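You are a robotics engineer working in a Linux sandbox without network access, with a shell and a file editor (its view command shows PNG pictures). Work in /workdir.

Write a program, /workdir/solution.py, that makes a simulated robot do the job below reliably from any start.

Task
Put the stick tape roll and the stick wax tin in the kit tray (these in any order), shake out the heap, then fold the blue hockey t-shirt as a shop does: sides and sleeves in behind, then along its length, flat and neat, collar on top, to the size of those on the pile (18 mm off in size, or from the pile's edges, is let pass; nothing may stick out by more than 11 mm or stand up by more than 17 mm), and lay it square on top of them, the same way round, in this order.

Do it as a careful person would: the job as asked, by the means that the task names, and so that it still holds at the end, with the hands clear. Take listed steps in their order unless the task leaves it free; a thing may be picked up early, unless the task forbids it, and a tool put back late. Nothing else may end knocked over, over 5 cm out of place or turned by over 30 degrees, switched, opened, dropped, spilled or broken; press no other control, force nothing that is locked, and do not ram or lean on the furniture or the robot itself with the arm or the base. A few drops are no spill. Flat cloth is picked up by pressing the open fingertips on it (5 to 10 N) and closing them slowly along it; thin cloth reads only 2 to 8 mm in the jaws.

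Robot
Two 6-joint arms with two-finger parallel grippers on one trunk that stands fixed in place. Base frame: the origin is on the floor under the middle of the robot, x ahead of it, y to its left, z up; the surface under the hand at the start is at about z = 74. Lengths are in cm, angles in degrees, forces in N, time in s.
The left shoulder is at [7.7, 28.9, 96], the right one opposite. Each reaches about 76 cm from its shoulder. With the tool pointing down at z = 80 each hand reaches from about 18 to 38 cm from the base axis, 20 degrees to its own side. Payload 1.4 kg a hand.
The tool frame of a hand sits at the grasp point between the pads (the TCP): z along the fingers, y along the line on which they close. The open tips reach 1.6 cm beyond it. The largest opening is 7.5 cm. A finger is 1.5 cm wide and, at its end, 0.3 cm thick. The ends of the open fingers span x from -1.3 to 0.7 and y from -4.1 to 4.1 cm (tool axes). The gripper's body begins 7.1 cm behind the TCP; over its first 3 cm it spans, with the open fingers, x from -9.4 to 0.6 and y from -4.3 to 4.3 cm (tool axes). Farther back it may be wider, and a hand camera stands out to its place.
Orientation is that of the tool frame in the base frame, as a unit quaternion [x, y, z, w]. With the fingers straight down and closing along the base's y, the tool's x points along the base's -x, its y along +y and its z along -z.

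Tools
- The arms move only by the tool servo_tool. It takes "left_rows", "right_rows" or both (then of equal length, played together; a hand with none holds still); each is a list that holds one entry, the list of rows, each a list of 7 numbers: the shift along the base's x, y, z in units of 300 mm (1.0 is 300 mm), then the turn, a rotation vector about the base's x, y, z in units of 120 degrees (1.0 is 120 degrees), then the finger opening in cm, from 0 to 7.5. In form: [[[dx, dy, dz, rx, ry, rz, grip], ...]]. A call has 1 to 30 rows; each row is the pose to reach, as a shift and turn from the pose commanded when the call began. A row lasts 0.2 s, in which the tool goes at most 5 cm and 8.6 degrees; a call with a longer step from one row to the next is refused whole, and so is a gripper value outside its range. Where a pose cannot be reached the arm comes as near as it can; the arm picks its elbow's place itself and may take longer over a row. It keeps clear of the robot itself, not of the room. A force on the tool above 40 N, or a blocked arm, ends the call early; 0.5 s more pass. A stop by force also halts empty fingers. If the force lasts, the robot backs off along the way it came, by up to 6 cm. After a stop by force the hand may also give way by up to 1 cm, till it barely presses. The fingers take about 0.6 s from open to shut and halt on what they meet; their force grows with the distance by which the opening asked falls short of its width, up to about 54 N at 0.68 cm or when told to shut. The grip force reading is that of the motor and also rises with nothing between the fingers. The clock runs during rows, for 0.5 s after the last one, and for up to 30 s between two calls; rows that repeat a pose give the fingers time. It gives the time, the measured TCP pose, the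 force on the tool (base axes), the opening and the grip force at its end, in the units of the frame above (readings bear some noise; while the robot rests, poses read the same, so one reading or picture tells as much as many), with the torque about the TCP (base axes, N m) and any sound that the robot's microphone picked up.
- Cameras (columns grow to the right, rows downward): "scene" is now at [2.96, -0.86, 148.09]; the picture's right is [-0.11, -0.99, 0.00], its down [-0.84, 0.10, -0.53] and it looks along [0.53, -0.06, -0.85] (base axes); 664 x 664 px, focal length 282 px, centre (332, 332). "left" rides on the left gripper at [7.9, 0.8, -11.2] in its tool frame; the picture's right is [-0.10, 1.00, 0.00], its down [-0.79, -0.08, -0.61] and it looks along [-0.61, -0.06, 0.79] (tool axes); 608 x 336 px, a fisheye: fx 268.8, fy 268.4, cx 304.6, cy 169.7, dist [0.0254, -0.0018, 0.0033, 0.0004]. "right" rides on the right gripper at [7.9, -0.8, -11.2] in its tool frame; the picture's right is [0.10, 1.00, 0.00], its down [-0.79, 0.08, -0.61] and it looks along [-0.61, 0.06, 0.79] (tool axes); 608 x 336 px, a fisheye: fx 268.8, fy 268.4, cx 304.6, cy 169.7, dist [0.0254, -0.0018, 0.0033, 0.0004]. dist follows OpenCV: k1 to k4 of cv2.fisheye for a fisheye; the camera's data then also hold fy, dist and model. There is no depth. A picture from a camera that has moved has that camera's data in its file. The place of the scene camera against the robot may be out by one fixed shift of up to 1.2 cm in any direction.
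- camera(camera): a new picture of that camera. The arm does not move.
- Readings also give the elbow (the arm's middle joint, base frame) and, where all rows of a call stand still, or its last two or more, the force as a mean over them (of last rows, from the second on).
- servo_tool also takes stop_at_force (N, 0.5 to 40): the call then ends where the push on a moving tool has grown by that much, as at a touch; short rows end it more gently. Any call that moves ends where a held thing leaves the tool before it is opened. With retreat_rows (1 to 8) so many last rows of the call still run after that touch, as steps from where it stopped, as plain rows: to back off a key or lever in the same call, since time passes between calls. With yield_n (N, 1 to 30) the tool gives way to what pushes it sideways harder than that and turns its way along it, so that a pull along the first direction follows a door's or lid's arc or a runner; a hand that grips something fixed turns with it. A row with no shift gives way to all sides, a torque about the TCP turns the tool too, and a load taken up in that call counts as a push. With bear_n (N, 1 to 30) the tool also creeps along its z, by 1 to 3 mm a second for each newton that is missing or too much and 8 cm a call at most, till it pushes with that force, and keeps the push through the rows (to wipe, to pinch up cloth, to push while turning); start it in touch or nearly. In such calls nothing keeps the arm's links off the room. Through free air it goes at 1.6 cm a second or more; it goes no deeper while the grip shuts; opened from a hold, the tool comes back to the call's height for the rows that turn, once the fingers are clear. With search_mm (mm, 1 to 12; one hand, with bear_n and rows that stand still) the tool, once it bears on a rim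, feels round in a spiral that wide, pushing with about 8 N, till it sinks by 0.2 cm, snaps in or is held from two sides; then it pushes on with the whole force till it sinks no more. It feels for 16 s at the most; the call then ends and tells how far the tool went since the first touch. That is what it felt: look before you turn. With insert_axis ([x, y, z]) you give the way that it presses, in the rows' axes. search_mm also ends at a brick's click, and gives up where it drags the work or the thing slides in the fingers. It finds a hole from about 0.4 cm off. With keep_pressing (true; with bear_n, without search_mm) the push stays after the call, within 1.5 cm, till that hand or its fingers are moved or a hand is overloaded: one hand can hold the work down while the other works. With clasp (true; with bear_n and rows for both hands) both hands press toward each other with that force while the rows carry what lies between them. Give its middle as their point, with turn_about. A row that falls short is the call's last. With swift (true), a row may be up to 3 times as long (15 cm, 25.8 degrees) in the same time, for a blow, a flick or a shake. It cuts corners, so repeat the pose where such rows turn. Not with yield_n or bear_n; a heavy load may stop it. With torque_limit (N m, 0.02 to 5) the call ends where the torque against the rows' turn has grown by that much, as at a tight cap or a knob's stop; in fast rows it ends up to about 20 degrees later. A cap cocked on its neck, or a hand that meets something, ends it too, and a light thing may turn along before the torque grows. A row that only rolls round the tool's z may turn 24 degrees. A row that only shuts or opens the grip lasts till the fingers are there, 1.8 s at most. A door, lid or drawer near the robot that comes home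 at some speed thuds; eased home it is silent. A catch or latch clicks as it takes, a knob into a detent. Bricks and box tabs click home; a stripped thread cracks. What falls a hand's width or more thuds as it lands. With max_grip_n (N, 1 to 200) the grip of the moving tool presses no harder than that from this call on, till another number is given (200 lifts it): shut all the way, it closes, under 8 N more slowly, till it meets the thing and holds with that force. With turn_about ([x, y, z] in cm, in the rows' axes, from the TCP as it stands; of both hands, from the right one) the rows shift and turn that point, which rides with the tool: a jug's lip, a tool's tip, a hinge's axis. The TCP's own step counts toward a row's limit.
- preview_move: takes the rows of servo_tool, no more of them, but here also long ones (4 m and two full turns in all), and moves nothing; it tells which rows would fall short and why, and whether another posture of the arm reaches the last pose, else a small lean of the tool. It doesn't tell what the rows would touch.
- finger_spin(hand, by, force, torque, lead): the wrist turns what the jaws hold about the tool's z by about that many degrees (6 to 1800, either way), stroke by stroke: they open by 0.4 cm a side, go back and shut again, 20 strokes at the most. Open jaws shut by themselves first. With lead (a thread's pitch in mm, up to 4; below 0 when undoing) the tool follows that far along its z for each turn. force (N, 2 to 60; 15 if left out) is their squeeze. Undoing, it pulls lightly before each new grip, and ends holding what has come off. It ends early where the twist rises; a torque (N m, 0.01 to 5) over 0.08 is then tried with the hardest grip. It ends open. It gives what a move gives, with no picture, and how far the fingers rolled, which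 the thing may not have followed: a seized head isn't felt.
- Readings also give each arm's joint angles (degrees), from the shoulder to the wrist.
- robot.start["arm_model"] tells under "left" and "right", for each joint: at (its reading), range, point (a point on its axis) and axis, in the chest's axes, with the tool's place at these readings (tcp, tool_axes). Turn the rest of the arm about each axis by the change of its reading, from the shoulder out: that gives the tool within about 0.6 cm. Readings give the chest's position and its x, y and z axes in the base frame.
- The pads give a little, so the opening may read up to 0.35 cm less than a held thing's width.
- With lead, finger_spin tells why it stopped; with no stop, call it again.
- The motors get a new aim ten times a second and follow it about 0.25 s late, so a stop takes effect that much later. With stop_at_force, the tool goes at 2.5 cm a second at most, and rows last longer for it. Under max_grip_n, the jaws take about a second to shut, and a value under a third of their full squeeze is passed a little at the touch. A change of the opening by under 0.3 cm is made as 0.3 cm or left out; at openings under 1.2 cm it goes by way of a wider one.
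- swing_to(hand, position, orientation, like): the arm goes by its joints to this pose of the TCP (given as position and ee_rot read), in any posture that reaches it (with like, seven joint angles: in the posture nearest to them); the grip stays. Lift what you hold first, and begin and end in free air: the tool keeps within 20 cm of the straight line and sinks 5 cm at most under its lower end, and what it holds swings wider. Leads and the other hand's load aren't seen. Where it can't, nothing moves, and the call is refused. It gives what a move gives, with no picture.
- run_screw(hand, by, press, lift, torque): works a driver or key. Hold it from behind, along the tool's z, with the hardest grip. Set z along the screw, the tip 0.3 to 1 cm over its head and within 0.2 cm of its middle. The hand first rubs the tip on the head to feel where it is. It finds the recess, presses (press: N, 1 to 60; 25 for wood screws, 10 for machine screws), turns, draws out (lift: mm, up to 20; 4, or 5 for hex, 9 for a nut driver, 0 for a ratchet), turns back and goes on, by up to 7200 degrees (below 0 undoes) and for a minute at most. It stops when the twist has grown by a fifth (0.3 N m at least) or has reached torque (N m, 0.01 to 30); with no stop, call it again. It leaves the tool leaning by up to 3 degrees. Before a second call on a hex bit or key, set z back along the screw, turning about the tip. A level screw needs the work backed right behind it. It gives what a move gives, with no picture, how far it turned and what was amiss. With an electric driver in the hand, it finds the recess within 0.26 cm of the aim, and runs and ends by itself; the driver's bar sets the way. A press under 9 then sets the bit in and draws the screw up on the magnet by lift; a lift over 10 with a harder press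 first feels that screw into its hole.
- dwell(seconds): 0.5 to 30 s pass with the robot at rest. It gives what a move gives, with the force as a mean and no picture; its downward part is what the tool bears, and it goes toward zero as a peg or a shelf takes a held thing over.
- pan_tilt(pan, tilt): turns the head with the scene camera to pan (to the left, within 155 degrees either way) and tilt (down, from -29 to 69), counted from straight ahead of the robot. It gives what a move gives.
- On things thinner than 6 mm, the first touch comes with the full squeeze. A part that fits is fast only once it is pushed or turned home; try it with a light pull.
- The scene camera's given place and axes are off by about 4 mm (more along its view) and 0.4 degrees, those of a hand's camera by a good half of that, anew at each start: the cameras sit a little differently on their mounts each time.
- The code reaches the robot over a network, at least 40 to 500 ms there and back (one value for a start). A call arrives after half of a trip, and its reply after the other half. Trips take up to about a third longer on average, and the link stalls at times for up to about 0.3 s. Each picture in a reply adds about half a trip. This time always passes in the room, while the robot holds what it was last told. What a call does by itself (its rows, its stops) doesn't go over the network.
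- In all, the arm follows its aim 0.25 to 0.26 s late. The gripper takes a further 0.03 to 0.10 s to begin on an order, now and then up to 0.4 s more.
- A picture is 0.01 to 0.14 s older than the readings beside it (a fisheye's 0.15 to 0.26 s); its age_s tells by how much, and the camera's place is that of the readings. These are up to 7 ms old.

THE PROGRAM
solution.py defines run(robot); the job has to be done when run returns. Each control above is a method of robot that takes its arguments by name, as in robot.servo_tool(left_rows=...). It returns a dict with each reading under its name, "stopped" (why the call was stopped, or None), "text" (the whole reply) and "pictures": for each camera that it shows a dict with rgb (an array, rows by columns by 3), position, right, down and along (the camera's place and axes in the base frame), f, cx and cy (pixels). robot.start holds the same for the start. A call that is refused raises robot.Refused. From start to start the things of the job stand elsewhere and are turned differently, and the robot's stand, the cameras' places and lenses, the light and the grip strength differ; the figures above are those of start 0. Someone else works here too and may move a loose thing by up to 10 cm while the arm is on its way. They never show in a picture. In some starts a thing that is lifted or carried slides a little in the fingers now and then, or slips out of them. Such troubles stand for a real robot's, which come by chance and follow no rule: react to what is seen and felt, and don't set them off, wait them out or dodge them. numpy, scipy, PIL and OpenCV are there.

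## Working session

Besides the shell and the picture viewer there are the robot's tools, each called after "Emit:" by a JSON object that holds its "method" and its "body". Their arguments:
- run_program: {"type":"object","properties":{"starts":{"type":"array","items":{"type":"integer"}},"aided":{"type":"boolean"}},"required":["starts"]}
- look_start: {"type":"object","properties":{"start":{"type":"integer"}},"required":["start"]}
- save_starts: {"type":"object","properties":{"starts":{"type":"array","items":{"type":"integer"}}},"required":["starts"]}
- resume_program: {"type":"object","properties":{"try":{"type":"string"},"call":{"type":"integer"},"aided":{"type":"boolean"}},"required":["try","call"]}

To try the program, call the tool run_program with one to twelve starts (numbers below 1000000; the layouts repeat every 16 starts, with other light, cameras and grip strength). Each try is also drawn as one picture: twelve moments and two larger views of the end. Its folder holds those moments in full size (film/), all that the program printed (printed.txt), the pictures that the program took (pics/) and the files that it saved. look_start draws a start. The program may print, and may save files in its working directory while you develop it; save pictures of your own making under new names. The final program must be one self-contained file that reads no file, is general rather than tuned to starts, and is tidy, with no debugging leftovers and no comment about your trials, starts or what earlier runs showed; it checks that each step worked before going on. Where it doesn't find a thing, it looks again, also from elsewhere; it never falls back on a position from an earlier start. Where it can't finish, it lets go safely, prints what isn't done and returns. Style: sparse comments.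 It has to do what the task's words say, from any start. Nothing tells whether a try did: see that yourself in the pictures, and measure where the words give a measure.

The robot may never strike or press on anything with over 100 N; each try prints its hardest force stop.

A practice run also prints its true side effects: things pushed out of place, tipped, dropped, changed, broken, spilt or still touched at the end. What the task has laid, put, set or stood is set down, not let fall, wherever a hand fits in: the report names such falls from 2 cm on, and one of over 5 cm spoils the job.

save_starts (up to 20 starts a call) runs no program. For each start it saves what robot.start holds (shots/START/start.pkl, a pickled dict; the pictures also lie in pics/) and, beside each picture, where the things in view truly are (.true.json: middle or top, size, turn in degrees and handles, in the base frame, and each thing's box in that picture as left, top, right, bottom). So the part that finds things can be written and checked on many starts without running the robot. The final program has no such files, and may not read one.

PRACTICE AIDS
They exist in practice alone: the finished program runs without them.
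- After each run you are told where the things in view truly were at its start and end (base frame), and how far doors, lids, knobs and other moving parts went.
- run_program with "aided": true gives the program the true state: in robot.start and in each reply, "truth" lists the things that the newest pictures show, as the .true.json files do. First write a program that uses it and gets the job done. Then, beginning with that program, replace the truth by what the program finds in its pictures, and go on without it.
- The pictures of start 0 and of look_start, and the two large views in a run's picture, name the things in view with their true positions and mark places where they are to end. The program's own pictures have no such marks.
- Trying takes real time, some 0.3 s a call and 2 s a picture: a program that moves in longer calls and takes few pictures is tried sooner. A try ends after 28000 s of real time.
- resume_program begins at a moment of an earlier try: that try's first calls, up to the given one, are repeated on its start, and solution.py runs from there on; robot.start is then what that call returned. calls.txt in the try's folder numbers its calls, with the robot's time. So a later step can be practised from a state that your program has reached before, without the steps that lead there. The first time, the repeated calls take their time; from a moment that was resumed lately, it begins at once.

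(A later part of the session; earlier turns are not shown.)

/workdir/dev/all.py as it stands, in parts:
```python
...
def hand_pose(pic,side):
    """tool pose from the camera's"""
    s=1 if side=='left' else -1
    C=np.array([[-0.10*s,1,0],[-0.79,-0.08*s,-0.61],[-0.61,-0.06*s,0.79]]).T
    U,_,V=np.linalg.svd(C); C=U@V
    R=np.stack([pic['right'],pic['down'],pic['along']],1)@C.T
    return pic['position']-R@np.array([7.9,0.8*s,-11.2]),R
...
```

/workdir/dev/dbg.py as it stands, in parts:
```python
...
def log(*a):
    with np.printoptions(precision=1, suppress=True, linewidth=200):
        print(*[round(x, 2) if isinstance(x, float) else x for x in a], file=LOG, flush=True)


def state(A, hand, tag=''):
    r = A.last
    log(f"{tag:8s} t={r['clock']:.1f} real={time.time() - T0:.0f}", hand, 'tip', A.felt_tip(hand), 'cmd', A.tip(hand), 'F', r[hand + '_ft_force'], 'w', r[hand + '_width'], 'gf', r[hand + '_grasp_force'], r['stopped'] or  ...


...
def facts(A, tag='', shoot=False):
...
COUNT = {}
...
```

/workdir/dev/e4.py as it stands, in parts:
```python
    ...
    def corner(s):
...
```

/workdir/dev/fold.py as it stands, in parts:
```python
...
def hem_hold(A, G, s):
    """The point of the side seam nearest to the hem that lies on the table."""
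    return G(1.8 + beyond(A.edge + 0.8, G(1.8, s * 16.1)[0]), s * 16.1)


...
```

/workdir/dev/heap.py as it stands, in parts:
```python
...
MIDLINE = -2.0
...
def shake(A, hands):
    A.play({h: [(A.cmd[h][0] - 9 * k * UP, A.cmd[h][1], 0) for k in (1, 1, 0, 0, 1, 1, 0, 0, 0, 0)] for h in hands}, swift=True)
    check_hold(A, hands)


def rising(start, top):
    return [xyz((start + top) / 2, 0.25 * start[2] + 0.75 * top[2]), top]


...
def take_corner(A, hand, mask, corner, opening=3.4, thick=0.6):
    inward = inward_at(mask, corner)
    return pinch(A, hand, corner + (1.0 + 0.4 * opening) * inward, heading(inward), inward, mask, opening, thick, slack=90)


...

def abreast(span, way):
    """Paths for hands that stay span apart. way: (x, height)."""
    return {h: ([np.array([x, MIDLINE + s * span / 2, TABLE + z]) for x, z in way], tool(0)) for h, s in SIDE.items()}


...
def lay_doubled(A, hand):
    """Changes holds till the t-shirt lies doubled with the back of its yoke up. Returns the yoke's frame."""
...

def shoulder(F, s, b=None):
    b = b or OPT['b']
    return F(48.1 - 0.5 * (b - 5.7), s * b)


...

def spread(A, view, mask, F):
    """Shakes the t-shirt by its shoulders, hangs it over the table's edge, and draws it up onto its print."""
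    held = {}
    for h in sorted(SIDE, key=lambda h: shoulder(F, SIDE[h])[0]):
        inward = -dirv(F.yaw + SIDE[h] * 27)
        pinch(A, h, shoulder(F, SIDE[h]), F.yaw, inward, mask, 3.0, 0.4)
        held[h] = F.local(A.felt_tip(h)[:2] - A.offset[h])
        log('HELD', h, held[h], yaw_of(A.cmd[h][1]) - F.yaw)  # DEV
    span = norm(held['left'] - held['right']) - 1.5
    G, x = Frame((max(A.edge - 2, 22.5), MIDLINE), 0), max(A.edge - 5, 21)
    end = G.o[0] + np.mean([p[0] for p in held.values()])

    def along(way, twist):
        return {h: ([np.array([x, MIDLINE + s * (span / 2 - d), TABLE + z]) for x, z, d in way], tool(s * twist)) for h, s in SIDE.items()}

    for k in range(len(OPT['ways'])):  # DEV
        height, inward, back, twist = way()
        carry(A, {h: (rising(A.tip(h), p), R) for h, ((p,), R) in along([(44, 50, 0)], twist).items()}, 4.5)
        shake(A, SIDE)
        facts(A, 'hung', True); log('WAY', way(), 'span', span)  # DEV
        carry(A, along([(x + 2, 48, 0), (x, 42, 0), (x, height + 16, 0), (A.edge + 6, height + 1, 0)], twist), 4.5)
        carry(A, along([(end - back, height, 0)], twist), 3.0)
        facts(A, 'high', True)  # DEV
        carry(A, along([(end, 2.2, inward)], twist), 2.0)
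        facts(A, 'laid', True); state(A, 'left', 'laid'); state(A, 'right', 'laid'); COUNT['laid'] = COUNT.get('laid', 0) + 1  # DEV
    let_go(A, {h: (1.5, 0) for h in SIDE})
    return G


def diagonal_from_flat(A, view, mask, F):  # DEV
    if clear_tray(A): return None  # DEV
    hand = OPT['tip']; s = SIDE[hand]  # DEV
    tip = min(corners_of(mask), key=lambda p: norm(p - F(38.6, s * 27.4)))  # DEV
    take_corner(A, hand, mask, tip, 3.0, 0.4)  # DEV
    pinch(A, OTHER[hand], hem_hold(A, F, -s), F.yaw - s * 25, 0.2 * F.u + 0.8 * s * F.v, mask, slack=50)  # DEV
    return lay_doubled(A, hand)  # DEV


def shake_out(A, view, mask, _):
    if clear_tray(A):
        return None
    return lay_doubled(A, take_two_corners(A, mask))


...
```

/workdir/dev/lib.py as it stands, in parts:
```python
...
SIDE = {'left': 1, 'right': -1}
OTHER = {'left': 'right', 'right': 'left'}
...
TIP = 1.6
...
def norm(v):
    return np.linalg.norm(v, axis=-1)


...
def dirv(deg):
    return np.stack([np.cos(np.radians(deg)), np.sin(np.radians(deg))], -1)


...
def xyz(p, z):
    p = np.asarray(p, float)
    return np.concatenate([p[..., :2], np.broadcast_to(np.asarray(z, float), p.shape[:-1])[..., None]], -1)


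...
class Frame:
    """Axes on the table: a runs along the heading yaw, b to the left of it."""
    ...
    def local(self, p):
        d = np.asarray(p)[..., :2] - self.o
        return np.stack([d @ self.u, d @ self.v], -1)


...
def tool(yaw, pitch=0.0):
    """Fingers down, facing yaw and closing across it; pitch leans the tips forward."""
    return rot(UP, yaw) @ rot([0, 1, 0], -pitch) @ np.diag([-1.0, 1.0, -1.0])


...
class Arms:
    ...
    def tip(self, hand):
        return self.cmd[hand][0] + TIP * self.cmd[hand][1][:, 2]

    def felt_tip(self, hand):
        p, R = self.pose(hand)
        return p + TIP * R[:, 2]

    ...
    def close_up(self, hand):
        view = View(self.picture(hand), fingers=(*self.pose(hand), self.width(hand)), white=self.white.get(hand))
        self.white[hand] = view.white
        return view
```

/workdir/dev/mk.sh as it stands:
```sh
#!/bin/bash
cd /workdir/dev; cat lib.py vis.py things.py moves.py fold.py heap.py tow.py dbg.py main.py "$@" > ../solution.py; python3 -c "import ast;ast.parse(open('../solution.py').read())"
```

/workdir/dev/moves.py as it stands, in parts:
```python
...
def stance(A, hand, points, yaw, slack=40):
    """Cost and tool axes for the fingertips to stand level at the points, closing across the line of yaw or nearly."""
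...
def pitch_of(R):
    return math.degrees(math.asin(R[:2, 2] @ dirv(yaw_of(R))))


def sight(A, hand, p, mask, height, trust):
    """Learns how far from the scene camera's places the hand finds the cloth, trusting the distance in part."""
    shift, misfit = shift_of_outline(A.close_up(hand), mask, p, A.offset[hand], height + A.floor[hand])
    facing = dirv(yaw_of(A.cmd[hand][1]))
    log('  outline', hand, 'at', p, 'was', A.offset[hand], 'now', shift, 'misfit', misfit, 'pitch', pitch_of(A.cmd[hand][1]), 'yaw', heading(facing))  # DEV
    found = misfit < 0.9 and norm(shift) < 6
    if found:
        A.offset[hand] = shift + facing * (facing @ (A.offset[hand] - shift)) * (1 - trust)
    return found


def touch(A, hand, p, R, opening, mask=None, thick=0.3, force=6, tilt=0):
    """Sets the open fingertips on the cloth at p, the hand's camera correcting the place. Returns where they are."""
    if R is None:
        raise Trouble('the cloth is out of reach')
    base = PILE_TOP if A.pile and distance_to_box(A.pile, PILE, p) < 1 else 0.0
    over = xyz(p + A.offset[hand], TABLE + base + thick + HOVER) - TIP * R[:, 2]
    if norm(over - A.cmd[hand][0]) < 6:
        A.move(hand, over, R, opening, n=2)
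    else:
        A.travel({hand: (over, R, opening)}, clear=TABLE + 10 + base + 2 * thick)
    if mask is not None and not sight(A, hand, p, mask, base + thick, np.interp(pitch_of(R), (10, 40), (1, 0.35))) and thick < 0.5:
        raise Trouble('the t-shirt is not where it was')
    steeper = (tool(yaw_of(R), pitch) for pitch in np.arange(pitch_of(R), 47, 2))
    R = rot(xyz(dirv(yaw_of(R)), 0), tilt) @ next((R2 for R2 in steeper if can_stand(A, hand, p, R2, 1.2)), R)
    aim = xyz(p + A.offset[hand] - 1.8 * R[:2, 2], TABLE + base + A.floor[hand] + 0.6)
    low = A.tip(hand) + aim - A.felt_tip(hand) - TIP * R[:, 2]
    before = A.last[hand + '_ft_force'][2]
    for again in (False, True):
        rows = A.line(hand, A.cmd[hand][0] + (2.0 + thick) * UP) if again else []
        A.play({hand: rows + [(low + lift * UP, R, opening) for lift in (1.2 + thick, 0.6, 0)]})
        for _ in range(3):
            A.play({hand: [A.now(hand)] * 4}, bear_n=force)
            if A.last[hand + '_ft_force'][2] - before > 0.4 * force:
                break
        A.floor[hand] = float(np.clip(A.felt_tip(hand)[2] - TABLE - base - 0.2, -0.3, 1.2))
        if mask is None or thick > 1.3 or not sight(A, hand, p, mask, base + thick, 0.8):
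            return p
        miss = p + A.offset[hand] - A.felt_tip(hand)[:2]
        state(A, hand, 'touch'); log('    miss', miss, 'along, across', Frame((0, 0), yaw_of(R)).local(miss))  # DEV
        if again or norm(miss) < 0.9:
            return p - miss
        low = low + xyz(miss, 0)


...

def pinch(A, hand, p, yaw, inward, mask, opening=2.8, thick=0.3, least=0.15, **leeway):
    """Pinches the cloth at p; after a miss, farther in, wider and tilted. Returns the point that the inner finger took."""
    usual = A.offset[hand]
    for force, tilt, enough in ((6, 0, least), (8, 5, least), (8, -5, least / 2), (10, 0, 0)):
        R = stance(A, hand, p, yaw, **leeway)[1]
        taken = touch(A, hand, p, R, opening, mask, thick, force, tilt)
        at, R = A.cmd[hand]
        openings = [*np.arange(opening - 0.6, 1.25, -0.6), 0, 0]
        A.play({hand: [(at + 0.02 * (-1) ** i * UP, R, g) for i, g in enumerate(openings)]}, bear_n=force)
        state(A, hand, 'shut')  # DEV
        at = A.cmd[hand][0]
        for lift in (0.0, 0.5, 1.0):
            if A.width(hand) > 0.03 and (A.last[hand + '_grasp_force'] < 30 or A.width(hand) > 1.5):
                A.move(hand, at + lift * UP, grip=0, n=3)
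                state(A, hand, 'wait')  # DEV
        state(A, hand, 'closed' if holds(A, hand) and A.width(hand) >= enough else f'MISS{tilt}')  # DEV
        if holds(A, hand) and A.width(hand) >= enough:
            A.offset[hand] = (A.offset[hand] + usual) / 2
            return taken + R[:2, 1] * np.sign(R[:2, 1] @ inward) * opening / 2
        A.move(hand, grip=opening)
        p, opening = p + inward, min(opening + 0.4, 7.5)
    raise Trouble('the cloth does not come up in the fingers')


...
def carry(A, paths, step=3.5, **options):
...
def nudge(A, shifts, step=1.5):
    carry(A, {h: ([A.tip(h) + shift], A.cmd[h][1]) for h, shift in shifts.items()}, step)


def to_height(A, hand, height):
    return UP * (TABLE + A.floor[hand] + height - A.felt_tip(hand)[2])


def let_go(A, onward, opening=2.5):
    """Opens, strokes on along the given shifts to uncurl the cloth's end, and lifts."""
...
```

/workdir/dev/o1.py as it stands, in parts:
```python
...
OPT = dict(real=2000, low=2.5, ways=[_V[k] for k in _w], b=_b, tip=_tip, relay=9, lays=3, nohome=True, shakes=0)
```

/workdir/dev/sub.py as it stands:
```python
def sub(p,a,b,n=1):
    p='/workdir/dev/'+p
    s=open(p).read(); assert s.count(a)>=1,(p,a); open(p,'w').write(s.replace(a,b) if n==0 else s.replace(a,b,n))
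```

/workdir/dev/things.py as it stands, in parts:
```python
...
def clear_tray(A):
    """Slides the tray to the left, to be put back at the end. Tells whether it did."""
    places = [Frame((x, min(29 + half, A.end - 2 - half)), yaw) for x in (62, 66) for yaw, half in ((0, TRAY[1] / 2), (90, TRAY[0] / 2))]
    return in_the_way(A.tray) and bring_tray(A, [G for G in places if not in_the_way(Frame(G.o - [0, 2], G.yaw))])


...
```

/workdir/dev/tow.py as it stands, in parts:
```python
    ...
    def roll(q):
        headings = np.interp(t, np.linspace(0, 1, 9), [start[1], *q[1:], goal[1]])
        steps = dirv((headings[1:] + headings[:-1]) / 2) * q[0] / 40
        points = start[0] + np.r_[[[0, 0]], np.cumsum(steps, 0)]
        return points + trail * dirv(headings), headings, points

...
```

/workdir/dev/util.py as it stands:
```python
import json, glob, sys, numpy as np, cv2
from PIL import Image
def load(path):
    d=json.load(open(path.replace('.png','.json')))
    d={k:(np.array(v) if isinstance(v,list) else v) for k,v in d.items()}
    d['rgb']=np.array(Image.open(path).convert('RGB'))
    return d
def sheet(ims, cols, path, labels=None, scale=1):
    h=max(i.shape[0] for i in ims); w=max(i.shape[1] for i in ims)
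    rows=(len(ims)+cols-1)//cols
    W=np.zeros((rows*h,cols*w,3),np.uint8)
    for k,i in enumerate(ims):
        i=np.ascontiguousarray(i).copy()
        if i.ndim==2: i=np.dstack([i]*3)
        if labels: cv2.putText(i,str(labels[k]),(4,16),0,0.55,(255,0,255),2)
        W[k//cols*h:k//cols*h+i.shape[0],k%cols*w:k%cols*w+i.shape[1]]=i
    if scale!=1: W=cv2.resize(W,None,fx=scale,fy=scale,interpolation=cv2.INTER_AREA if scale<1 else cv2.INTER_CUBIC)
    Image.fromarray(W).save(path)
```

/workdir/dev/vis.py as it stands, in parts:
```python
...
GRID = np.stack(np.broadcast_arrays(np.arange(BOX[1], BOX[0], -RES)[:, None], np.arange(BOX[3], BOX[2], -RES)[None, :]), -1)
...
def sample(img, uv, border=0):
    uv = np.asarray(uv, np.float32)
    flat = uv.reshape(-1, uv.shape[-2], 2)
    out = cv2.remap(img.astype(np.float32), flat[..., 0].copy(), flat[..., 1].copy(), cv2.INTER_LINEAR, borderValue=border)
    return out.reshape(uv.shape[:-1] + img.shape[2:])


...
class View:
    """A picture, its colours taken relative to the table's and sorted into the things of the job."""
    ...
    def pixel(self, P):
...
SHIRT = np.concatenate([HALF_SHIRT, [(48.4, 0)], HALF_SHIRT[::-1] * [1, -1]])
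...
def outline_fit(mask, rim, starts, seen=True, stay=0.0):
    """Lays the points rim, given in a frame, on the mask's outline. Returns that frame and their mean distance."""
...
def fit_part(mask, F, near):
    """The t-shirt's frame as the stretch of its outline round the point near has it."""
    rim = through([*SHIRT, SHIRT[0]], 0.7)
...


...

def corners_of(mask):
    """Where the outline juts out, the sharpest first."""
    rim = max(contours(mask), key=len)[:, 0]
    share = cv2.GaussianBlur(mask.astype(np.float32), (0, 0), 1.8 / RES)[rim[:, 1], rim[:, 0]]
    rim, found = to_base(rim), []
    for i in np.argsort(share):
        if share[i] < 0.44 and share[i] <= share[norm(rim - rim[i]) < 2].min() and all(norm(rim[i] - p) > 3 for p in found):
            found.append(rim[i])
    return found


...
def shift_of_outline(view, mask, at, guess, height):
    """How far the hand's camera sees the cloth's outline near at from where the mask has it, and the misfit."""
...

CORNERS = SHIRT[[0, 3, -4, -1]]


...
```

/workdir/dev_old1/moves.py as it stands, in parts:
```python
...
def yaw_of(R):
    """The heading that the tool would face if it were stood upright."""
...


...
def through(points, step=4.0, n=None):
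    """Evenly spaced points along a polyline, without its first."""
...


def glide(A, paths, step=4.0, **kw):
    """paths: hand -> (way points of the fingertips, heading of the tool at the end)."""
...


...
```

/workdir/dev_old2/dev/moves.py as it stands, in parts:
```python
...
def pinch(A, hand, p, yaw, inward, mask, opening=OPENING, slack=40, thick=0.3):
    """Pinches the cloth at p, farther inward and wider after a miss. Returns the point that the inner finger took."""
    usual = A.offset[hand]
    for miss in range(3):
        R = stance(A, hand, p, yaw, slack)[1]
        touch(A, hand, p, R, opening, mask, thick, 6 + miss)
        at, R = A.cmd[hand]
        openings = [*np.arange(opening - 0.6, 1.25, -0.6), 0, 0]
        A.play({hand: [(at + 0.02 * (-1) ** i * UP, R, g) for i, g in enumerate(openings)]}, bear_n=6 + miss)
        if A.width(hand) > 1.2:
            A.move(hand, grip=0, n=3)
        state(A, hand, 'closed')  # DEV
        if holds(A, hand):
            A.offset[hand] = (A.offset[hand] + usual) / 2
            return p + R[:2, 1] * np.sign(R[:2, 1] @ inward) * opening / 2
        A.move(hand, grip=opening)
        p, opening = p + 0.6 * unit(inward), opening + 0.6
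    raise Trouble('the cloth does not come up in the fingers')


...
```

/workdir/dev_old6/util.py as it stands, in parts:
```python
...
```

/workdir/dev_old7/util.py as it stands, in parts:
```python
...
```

View /workdir/v/b.png

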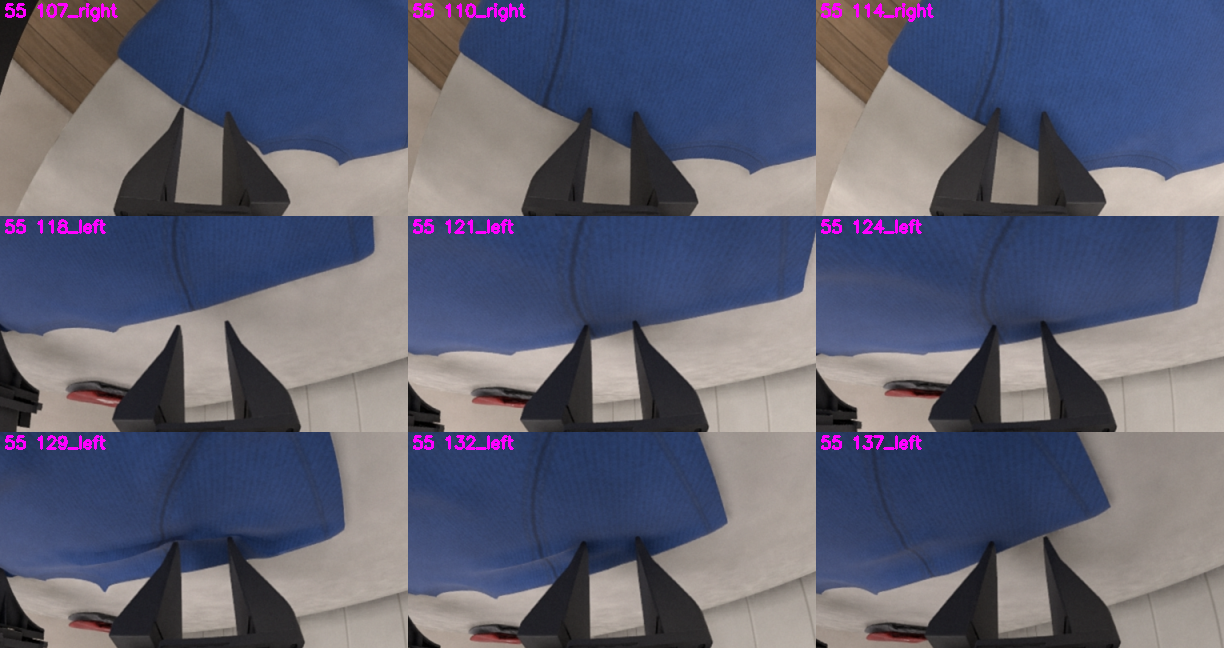

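View /workdir/v/a.png

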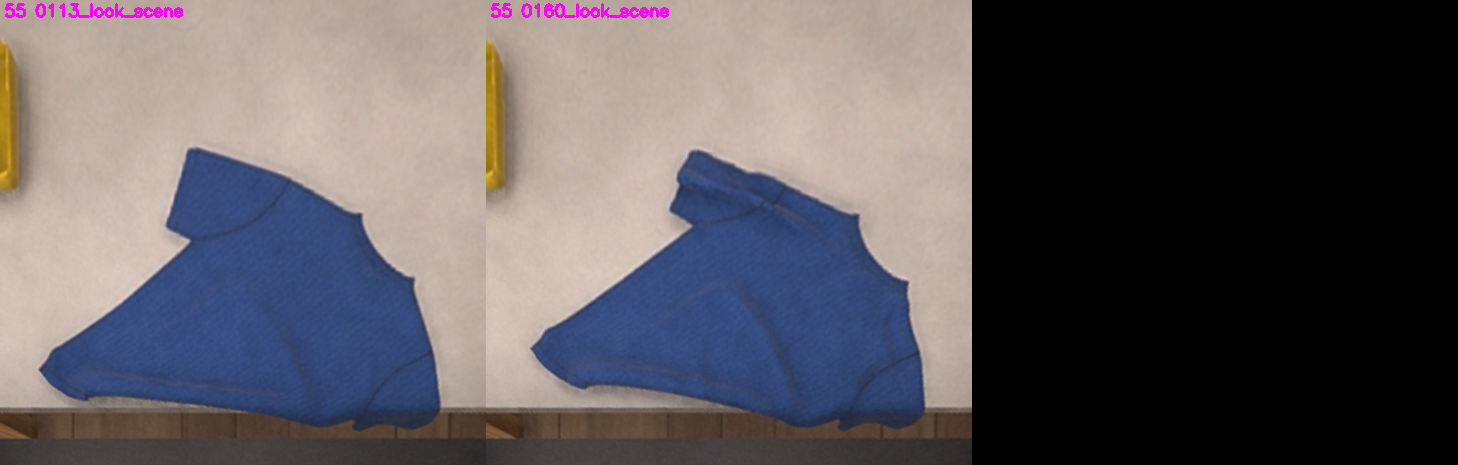

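```bash
cd /workdir; cat > /tmp/s1.py <<'E'
import sys,re
exec(open('/workdir/dev/all.py').read())
from util import *
def find_seam(view, S, height):
    t, depth = np.arange(-5.5, 5.5, 0.06), np.arange(0.5, 3.2, 0.2)[:, None]
    best = (0.0, None,0)
    for slant in np.arange(-0.3, 0.75, 0.1):
        uv = view.pixel(S(t + slant * depth, depth + 0 * t, height))
        valid = (sample(view.masks['blue'] & view.masks['seen'], uv) > 0.9).astype(np.float32)
        shade = np.log(sample(view.colour[..., 2], uv) + 0.01)
        dip = np.minimum(np.roll(shade, 7, 1), np.roll(shade, -7, 1)) - shade
        dip = np.median(dip * valid * np.roll(valid, 7, 1) * np.roll(valid, -7, 1), 0)
        best = max(best, (float(dip[7:-7].max()), float(t[7 + dip[7:-7].argmax()]),slant), key=lambda b: b[0])
    return best
ims=[];labs=[]
for st in sys.argv[1:]:
    d=f'/workdir/runs/027_start{st}'; txt=open(d+'/log.txt').read()
    m=re.findall(r'YOKE \[ *([-\d.]+) +([-\d.]+) *\] ([-\d.]+)',txt)
    if not m or 'MARK spread' not in txt: continue
    F=Frame([float(v) for v in m[-1][:2]],float(m[-1][2])); n=int(re.findall(r'MARK spread (\d+)',txt)[-1])
    offs=re.findall(r'outline (\w+) at .* now \[ *([-\d.]+) +([-\d.]+) *\]',txt.split('MARK spread')[-1])
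    fs=[f for f in sorted(glob.glob(d+'/pics/*.png')) if int(f.split('/')[-1][:3])>n and 'scene' not in f]
    for f,(h,ox,oy) in zip(fs,offs):
        pic=load(f); p,R=hand_pose(pic,h); s=SIDE[h]; view=View(pic,fingers=(p,R,3.0))
        off=np.array([float(ox),float(oy)])
        class M:
            def __call__(self,t,dd,hh): return Frame(F(45.2,s*14.8)+off,F.yaw+180+s*27)(dd,s*t,hh)
        S=M(); tip=p+TIP*R[:,2]; hz=min(max(tip[2]-74,0),0.9) if tip[2]<75.6 else 0.7
        c,t,k=find_seam(view,S,hz)
        L=Frame(F(45.2,s*14.8)+off,F.yaw+180+s*27).local(tip)
        print(st,h,f[-12:-4],'z %.1f'%(tip[2]-74),'dip %.3f'%c,'t',t and round(t,1),'slant %.1f'%k,'tip toward neck %.1f depth %.1f'%(s*L[1]-(t or 0),L[0]))
        im=pic['rgb'].copy()
        if t is not None:
            for dd in (0,1,2,3):
                u=view.pixel(S(np.array(t+k*dd),np.array(dd*1.0),hz)); cv2.circle(im,(int(u[0]),int(u[1])),3,(255,0,0),-1)
        ims.append(cv2.resize(im[:250,100:510],None,fx=0.6,fy=0.6,interpolation=cv2.INTER_AREA)); labs.append(f'{st} {f.split("/")[-1][:-4]} {c:.2f}')
sheet(ims,7,'/workdir/v/b.png',labs)
E
python3 /tmp/s1.py 7 9 11 23 25 27 39 41 43 55 57 59
```

```text
7 right 096_left z 0.2 dip 0.000 t None slant 0.0 tip toward neck 5.2 depth 30.0
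7 right 12_right z 4.0 dip 0.261 t -1.5 slant -0.2 tip toward neck 5.5 depth 2.0
7 left 15_right z 0.1 dip 0.034 t -2.6 slant 0.0 tip toward neck 22.7 depth 14.1
7 left 119_left z 4.3 dip 0.220 t 2.6 slant -0.3 tip toward neck 2.0 depth 0.5
7 left 123_left z 1.2 dip 0.145 t 5.0 slant -0.3 tip toward neck 2.1 depth -0.4
9 left 19_right z 2.6 dip 0.000 t None slant 0.0 tip toward neck 6.3 depth 52.0
9 left 22_right z 0.4 dip 0.000 t None slant 0.0 tip toward neck 6.6 depth 53.2
9 left 138_left z 3.8 dip 0.239 t 0.7 slant -0.3 tip toward neck -1.8 depth 2.7
9 right 141_left z 0.0 dip 0.015 t 0.9 slant 0.7 tip toward neck 23.5 depth 12.0
9 right 145_left z 0.1 dip 0.005 t 2.5 slant 0.3 tip toward neck 22.6 depth 14.5
11 right 091_left z 0.5 dip 0.008 t 4.5 slant -0.3 tip toward neck -0.5 depth 25.1
11 right 07_right z 3.5 dip 0.248 t -1.5 slant -0.3 tip toward neck -1.7 depth 2.5
11 right 10_right z 0.1 dip 0.006 t 5.1 slant -0.3 tip toward neck -8.2 depth 1.1
11 right 15_right z 2.8 dip 0.231 t -1.8 slant -0.3 tip toward neck -1.2 depth 1.9
11 right 18_right z 0.2 dip 0.000 t None slant 0.0 tip toward neck -3.7 depth 2.3
11 right 23_right z 2.8 dip 0.244 t -2.0 slant -0.3 tip toward neck -1.0 depth 3.6
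11 left 26_right z 0.1 dip 0.000 t None slant 0.0 tip toward neck 24.7 depth 18.1
11 left 134_left z 3.9 dip 0.188 t -0.3 slant -0.3 tip toward neck -4.0 depth 0.9
11 left 137_left z 0.4 dip 0.004 t -3.4 slant -0.1 tip toward neck -0.8 depth 1.5
11 left 142_left z 2.1 dip 0.012 t -3.3 slant -0.1 tip toward neck -0.6 depth 3.0
23 left 113_left z 3.6 dip 0.223 t -1.7 slant -0.3 tip toward neck -6.8 depth 1.8
23 left 118_left z 0.1 dip 0.008 t 2.1 slant 0.7 tip toward neck -7.6 depth 1.5
23 left 121_left z 0.0 dip 0.009 t 2.2 slant 0.7 tip toward neck -8.5 depth 1.6
23 right 25_right z 4.0 dip 0.114 t 0.0 slant -0.3 tip toward neck -7.4 depth 1.3
23 right 28_right z 0.6 dip 0.117 t -0.3 slant -0.3 tip toward neck -6.6 depth 0.4
23 right 31_right z 0.6 dip 0.093 t -0.3 slant -0.3 tip toward neck -6.4 depth 1.8
25 right 104_left z 3.3 dip 0.002 t 3.4 slant 0.2 tip toward neck 1.5 depth 28.5
25 right 107_left z 0.2 dip 0.000 t None slant 0.0 tip toward neck 6.2 depth 26.0
25 right 23_right z 3.5 dip 0.286 t -0.6 slant -0.2 tip toward neck 5.0 depth 2.7
25 left 26_right z 0.1 dip 0.000 t None slant 0.0 tip toward neck 23.4 depth 13.0
25 left 30_right z 0.1 dip 0.000 t None slant 0.0 tip toward neck 26.3 depth 12.3
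25 left 134_left z 4.1 dip 0.019 t 5.1 slant 0.0 tip toward neck 3.1 depth 2.8
27 left 06_right z 0.0 dip 0.000 t None slant 0.0 tip toward neck 11.9 depth 57.4
27 left 122_left z 3.3 dip 0.215 t -0.7 slant -0.2 tip toward neck -0.9 depth 0.9
27 right 125_left z 0.2 dip 0.028 t 0.2 slant 0.2 tip toward neck 24.3 depth 15.9
27 right 29_right z 3.8 dip 0.208 t 1.9 slant -0.3 tip toward neck 0.6 depth 0.6
27 right 32_right z 0.3 dip 0.093 t 3.0 slant -0.3 tip toward neck -0.9 depth 0.5
39 right 100_left z 0.2 dip 0.000 t None slant 0.0 tip toward neck 3.1 depth 32.4
39 right 17_right z 4.0 dip 0.249 t -0.9 slant -0.3 tip toward neck -2.1 depth 1.1
39 right 20_right z 0.2 dip 0.278 t -1.8 slant -0.2 tip toward neck -0.4 depth 1.0
39 left 24_right z 0.1 dip 0.005 t 3.9 slant 0.6 tip toward neck 22.3 depth 20.2
39 left 128_left z 4.2 dip 0.140 t 1.2 slant -0.3 tip toward neck -5.3 depth 1.5
39 left 131_left z 1.0 dip 0.073 t -0.6 slant -0.3 tip toward neck -5.0 depth -0.0
41 left 02_right z 0.2 dip 0.000 t None slant 0.0 tip toward neck 10.5 depth 53.0
41 left 118_left z 3.5 dip 0.140 t -0.3 slant -0.3 tip toward neck -8.3 depth 1.7
41 left 121_left z 0.1 dip 0.007 t 1.9 slant -0.1 tip toward neck -7.6 depth 1.4
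41 right 125_left z 0.0 dip 0.000 t None slant 0.0 tip toward neck 28.4 depth 20.1
41 right 29_right z 4.0 dip 0.055 t 0.6 slant -0.3 tip toward neck -6.5 depth 0.8
43 left 04_right z 0.2 dip 0.000 t None slant 0.0 tip toward neck 7.9 depth 58.6
43 left 124_left z 3.4 dip 0.234 t -0.9 slant -0.1 tip toward neck 3.0 depth 1.1
43 right 127_left z 0.1 dip 0.074 t 0.2 slant 0.3 tip toward neck 23.6 depth 11.4
43 right 34_right z 4.0 dip 0.274 t 0.8 slant -0.3 tip toward neck 3.9 depth 1.1
43 right 38_right z 0.3 dip 0.016 t -0.6 slant 0.3 tip toward neck 5.9 depth 1.6
55 right 07_right z 3.8 dip 0.234 t -3.3 slant -0.2 tip toward neck 0.8 depth 1.5
55 right 10_right z 0.1 dip 0.281 t -2.3 slant -0.2 tip toward neck 4.4 depth 1.4
55 right 14_right z 0.1 dip 0.261 t -3.1 slant -0.2 tip toward neck 2.5 depth 1.6
55 left 118_left z 4.0 dip 0.148 t 2.0 slant -0.3 tip toward neck -2.2 depth 2.4
55 left 121_left z 1.0 dip 0.007 t -3.9 slant -0.2 tip toward neck 5.5 depth 0.1
55 left 124_left z 1.0 dip 0.015 t -4.6 slant 0.0 tip toward neck 7.2 depth 1.7
55 left 129_left z 1.4 dip 0.008 t 3.0 slant -0.2 tip toward neck -1.9 depth 4.6
55 left 132_left z 1.0 dip 0.110 t -5.0 slant 0.0 tip toward neck 6.5 depth 2.9
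55 left 137_left z 1.0 dip 0.110 t -4.3 slant 0.0 tip toward neck 5.3 depth -0.9
55 left 141_left z 1.8 dip 0.087 t -4.3 slant 0.0 tip toward neck 3.3 depth 2.8
57 left 27_right z 0.4 dip 0.000 t None slant 0.0 tip toward neck 6.1 depth 49.9
57 left 30_right z 0.3 dip 0.000 t None slant 0.0 tip toward neck 7.8 depth 50.0
57 left 146_left z 3.5 dip 0.100 t -1.7 slant -0.3 tip toward neck -3.5 depth 1.4
57 left 149_left z 0.0 dip 0.213 t -1.6 slant -0.2 tip toward neck -0.2 depth 1.9
57 left 153_left z 0.0 dip 0.203 t -2.2 slant -0.2 tip toward neck -1.0 depth 1.6
57 right 157_left z 2.9 dip 0.000 t None slant 0.0 tip toward neck 24.2 depth 16.7
57 right 160_left z 0.2 dip 0.000 t None slant 0.0 tip toward neck 25.0 depth 17.2
57 right 64_right z 3.9 dip 0.095 t -0.6 slant -0.3 tip toward neck -2.8 depth 0.9
59 right 03_right z 3.5 dip 0.239 t -0.1 slant -0.2 tip toward neck -0.2 depth 2.3
59 right 06_right z -0.0 dip 0.151 t 0.9 slant -0.2 tip toward neck 1.3 depth 1.8
59 right 10_right z -0.0 dip 0.107 t -0.6 slant -0.2 tip toward neck -1.1 depth 1.3
59 left 114_left z 4.4 dip 0.178 t 1.0 slant -0.3 tip toward neck -1.7 depth 2.1
59 left 117_left z 0.4 dip 0.042 t 1.2 slant -0.3 tip toward neck -1.3 depth 1.4
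```

View /workdir/v/b.png

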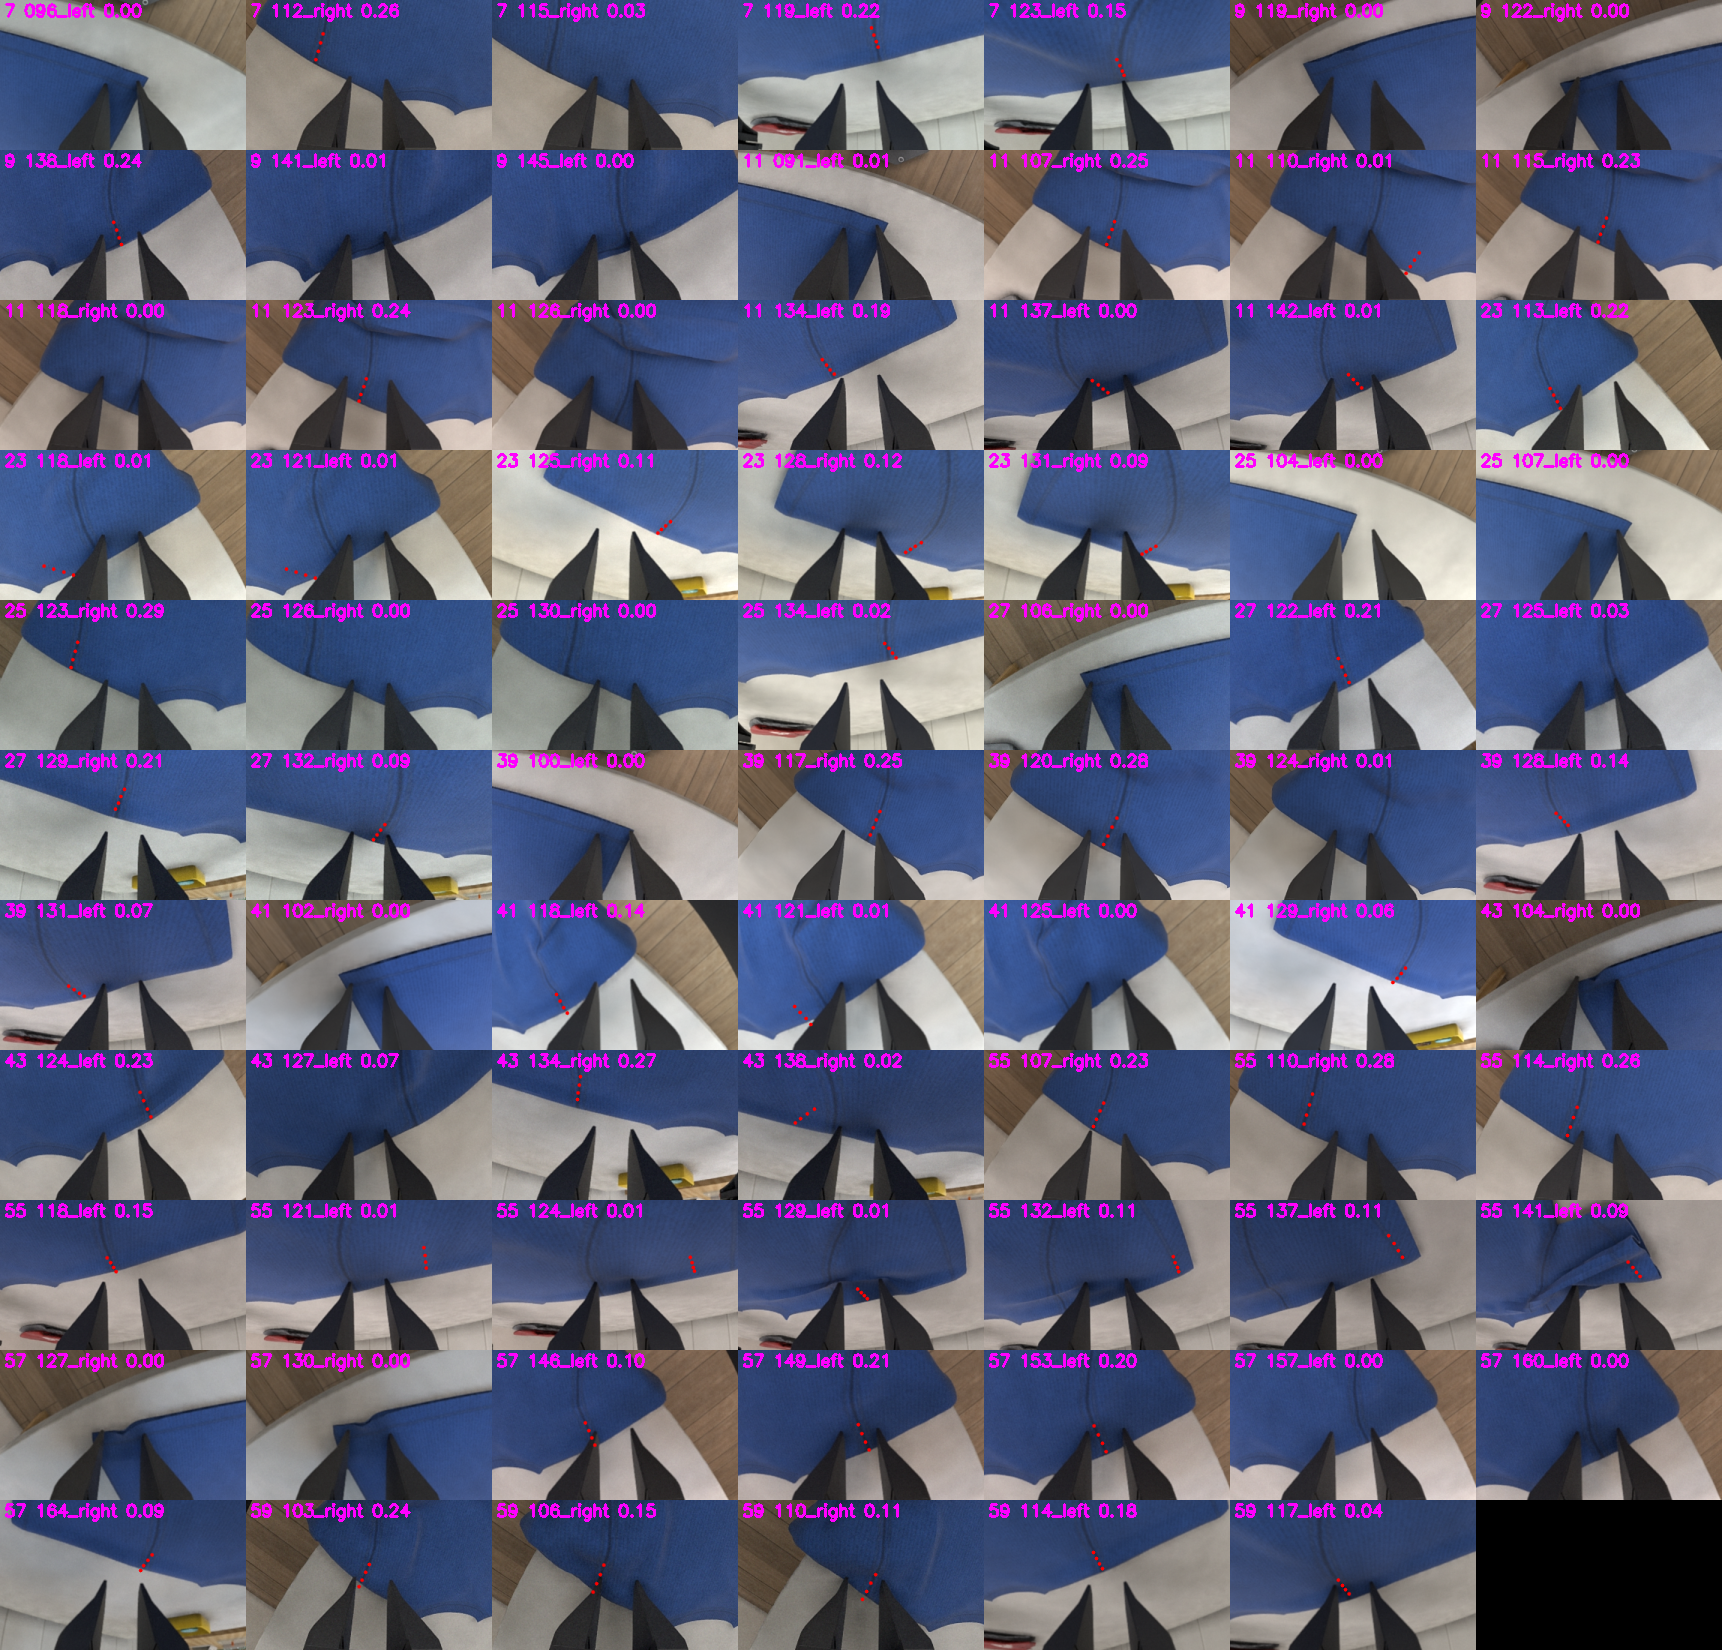

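```bash
cd /workdir; cp -r dev dev_old8; cd dev; cat > /tmp/ed.py <<'E'
from sub import sub
sub('vis.py','''CORNERS = SHIRT[[0, 3, -4, -1]]
''','''def find_seam(view, F, s, height):
    """How far along the top of the shoulder on the side s, toward the neck, its dark seam is from where F has it."""
    edge = Frame(F(45.2, s * 14.8), F.yaw + 180 + s * 27)
    along, depth = np.arange(-5.0, 5.0, 0.06), np.arange(1.0, 4.6, 0.2)[:, None]
    found = [(0.07, None)]
    for slant in np.arange(0, 0.6, 0.06):
        uv = view.pixel(edge(depth + 0 * along, s * (along - slant * depth - 0.03 * depth ** 2), height))
        shade = np.where(sample(view.masks['blue'] & view.masks['seen'], uv) > 0.9, np.log(sample(view.colour[..., 2], uv) + 0.01), np.nan)
        dip = np.median(np.nan_to_num(np.minimum(shade[:, :-14], shade[:, 14:]) - shade[:, 7:-7]), 0)
        found.append((dip.max(), along[7 + dip.argmax()]))
    return max(found, key=lambda f: f[0])[1]


CORNERS = SHIRT[[0, 3, -4, -1]]
''')
sub('vis.py','''def corners_of(mask):''','''def fit_body(mask, guess, seen):
    """The t-shirt's frame as its outline has it without the sleeves."""
    rim = through([*SHIRT, SHIRT[0]], 1.0)
    return outline_fit(mask, rim[(rim[:, 0] < 24) | (rim[:, 0] > 47)], [guess], seen)


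def sleeve_end(mask, F, s):
    """The point of the sleeve on the side s that is farthest out, and by how much it clears the body."""
    a, b = F.local(GRID[mask]).T
    out = np.argsort(np.where((a > 27) & (a < 45), s * b + 0.15 * a, -99))[-6:]
    return GRID[mask][out].mean(0), float(np.mean(s * b[out]) - np.max(s * b[np.abs(a - 18) < 4], initial=0))


def corners_of(mask):''')

sub('moves.py','''def sight(A, hand, p, mask, height, trust):
    """Learns how far from the scene camera's places the hand finds the cloth, trusting the distance in part."""
    shift, misfit = shift_of_outline(A.close_up(hand), mask, p, A.offset[hand], height + A.floor[hand])
''','''def sight(A, hand, p, mask, height, trust, yoke=None):
    """Learns how far from the scene camera's places the hand finds the cloth, trusting the distance in part.

    Along the straight top of a shoulder, with yoke as the t-shirt's frame, only the seam tells the place."""
    view, s = A.close_up(hand), SIDE[hand]
    shift, misfit = shift_of_outline(view, mask, p, A.offset[hand], height + A.floor[hand])
    if yoke:
        along = dirv(yoke.yaw - s * 63)
        shift = shift + along * (along @ (A.offset[hand] - shift))
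        seam = find_seam(view, Frame(yoke.o + shift, yoke.yaw), s, height + A.floor[hand])
        log('  seam', seam)  # DEV
        shift = shift + along * (seam or 0)
''')
sub('moves.py','force=6, tilt=0):','force=6, tilt=0, yoke=None):')
sub('moves.py','''np.interp(pitch_of(R), (10, 40), (1, 0.35))) and thick''','''np.interp(pitch_of(R), (10, 40), (1, 0.35)), yoke) and thick''')
sub('moves.py','base + thick, 0.8):','base + thick, 0.8, yoke):')
sub('moves.py','thick=0.3, least=0.15, **leeway):','thick=0.3, least=0.15, slack=40, yoke=None):')
sub('moves.py','stance(A, hand, p, yaw, **leeway)[1]','stance(A, hand, p, yaw, slack)[1]')
sub('moves.py','mask, thick, force, tilt)','mask, thick, force, tilt, yoke)')

s=open('heap.py').read()
i=s.index('def shoulder(F'); j=s.index('def shake_out')
s=s[:i]+'''def spread(A, view, mask, F):
    """Shakes the t-shirt by its shoulders, hangs it over the table's edge, and draws it up onto its print."""
    holds_at = {h: F(43.9, s * 14.2) for h, s in SIDE.items()}
    for h in sorted(SIDE, key=lambda h: holds_at[h][0]):
        pinch(A, h, holds_at[h], F.yaw, -dirv(F.yaw + SIDE[h] * 27), mask, 3.0, 0.4, 0.08, yoke=F)
        log('HELD', h, F.local(A.felt_tip(h)[:2] - A.offset[h]), yaw_of(A.cmd[h][1]) - F.yaw)  # DEV
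    span = norm(np.subtract(*(A.felt_tip(h)[:2] - A.offset[h] for h in SIDE))) - 1.5
    G, x = Frame((max(A.edge - 2, 22.5), MIDLINE), 0), max(A.edge - 5, 21)
    twist = OPT.get('twist', 45)
    carry(A, {h: (rising(A.tip(h), p), R) for h, ((p,), R) in abreast(span, [(44, 50)], twist).items()}, 4.5)
    shake(A, SIDE)
    facts(A, 'hung', True)  # DEV
    carry(A, abreast(span, [(x + 2, 48), (x, 42), (x, 18.5), (A.edge + 6, 3.5)], twist), 4.5)
    carry(A, abreast(span, [(G.o[0] + 44.5, 2.3)], twist), 3.0)
    facts(A, 'laid', True); state(A, 'left', 'laid'); state(A, 'right', 'laid'); COUNT['laid'] = COUNT.get('laid', 0) + 1  # DEV
    let_go(A, {h: (1.5, 0) for h in SIDE})
    return G


def draw_apart(A, F, places):
    """Draws the two held points to their places on the open t-shirt."""
    ends = {h: F(a, SIDE[h] * (b + 0.5), A.floor[h] + 1.8) + xyz(A.offset[h], 0) for h, (a, b) in places.items()}
    nudge(A, {h: to_height(A, h, 1.8) for h in SIDE})
    A.glide({h: ([ends[h]], A.cmd[h][1]) for h in SIDE}, 1.0, stop_at_force=16)
    facts(A, 'apart', True); state(A, 'left', 'apart'); state(A, 'right', 'apart')  # DEV
    let_go(A, {h: 2.0 * s * F.v for h, s in SIDE.items()})
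    return F


def tug_sleeves(A, view, mask, F):
    for h, s in SIDE.items():
        take_corner(A, h, mask, sleeve_end(mask, F, s)[0], 2.8, 0.4)
    return draw_apart(A, F, {h: (37.6, 25.4) for h in SIDE})


def tug_hem(A, view, mask, F):
    places = {}
    for h, s in SIDE.items():
        H = fit_part(mask, F, (6, s * 18))
        pinch(A, h, hem_hold(A, H, s), F.yaw + s * 25, 0.2 * F.u - 0.8 * s * F.v, mask, slack=50)
        places[h] = np.abs(H.local(A.felt_tip(h)[:2] - A.offset[h]))
    return draw_apart(A, F, places)


def lay_again(A, view, mask, F):
    """Takes the t-shirt, which lies open but not flat, by a sleeve and the opposite hem corner."""
    if clear_tray(A):
        return F
    hand = max(SIDE, key=lambda h: sleeve_end(mask, F, SIDE[h])[1])
    s = SIDE[hand]
    take_corner(A, hand, mask, sleeve_end(mask, F, s)[0], 3.0, 0.4)
    pinch(A, OTHER[hand], hem_hold(A, fit_part(mask, F, (6, -s * 18)), -s), F.yaw - s * 25, 0.2 * F.u + 0.8 * s * F.v, mask, slack=50)
    return lay_doubled(A, hand)


'''+s[j:]
open('heap.py','w').write(s)
sub('heap.py','def abreast(span, way):','def abreast(span, way, twist=0):')
sub('heap.py','for x, z in way], tool(0)) for h, s in SIDE.items()}','for x, z in way], tool(s * twist)) for h, s in SIDE.items()}')
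E
python3 /tmp/ed.py; cd ..; cat > /tmp/s2.py <<'E'
import sys,re
exec(open('/workdir/dev/all.py').read())
from util import *
for st in sys.argv[1:]:
    d=f'/workdir/runs/027_start{st}'; txt=open(d+'/log.txt').read()
    m=re.findall(r'YOKE \[ *([-\d.]+) +([-\d.]+) *\] ([-\d.]+)',txt)
    if not m or 'MARK spread' not in txt: continue
    F=Frame([float(v) for v in m[-1][:2]],float(m[-1][2]))
    offs=re.findall(r'outline (\w+) at .* now \[ *([-\d.]+) +([-\d.]+) *\]',txt.split('MARK spread')[-1])
    fs=[f for f in sorted(glob.glob(d+'/pics/*.png')) if 'scene' not in f][-len(offs):]
    out=[]
    for f,(h,ox,oy) in zip(fs,offs):
        pic=load(f); p,R=hand_pose(pic,h); s=SIDE[h]; view=View(pic,fingers=(p,R,3.0))
        off=np.array([float(ox),float(oy)]); along=dirv(F.yaw-s*63); off=off-along*(along@off)
        tip=p+TIP*R[:,2]; hz=min(max(tip[2]-74,0),0.9)+0.2 if tip[2]<75.6 else 0.7
        t=find_seam(view,Frame(F.o+off,F.yaw),s,hz)
        out.append(f"{h[0]}{'H' if tip[2]>76 else 'c'}:{'--' if t is None else round(t,1)}")
    print(st,*out)
E
python3 /tmp/s2.py 7 9 11 23 25 27 39 41 43 55 57 59
```

```text
Traceback (most recent call last):
  File "/tmp/ed.py", line 1, in <module>
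    from sub import sub
ModuleNotFoundError: No module named 'sub'
Traceback (most recent call last):
  File "/tmp/s2.py", line 16, in <module>
    t=find_seam(view,Frame(F.o+off,F.yaw),s,hz)
      ^^^^^^^^^
NameError: name 'find_seam' is not defined. Did you mean: 'find_rim'?
```

```bash
cd /workdir/dev; python3 - < /tmp/ed.py; cd ..; python3 /tmp/s2.py 7 9 11 23 25 27 39 41 43 55 57 59
```

```text
7 rH:-2.7 rc:-3.4 lH:4.4 lc:4.4 lc:4.2
9 lH:0.4 lc:-0.1 lc:-0.1 rH:-1.6 rc:-1.4
11 rH:-1.4 rc:-1.6 rH:-1.9 rc:-- rH:-1.9 rc:-- lH:0.6 lc:-- lH:-- lc:--
23 lH:-0.0 lc:-0.7 lc:-0.7 rH:1.6 rc:0.8 rc:1.1
25 rH:-1.1 rc:-1.5 rc:-1.5 lH:0.6 lc:0.3 lc:--
27 lH:-0.6 lc:-1.0 rH:0.9 rc:0.3 rc:--
39 rH:-0.4 rc:-0.9 rc:-- lH:3.7 lc:1.2 lc:2.7
41 lH:-0.8 lc:-2.1 lc:-2.0 rH:1.1 rc:1.4
43 lH:-0.1 lc:-0.3 rH:0.3 rc:0.3 rc:--
55 rH:-0.8 rc:-1.3 rc:-1.3 lH:2.7 lc:1.7 lc:-- lc:-- lc:3.4 lc:2.7 lc:--
57 lH:-0.3 lc:-0.7 lc:-0.7 lH:-1.0 lc:-0.8 rH:-0.1 rc:-0.2 rc:--
59 rH:0.1 rc:-0.8 rc:-0.7 lH:1.8 lc:1.7
```

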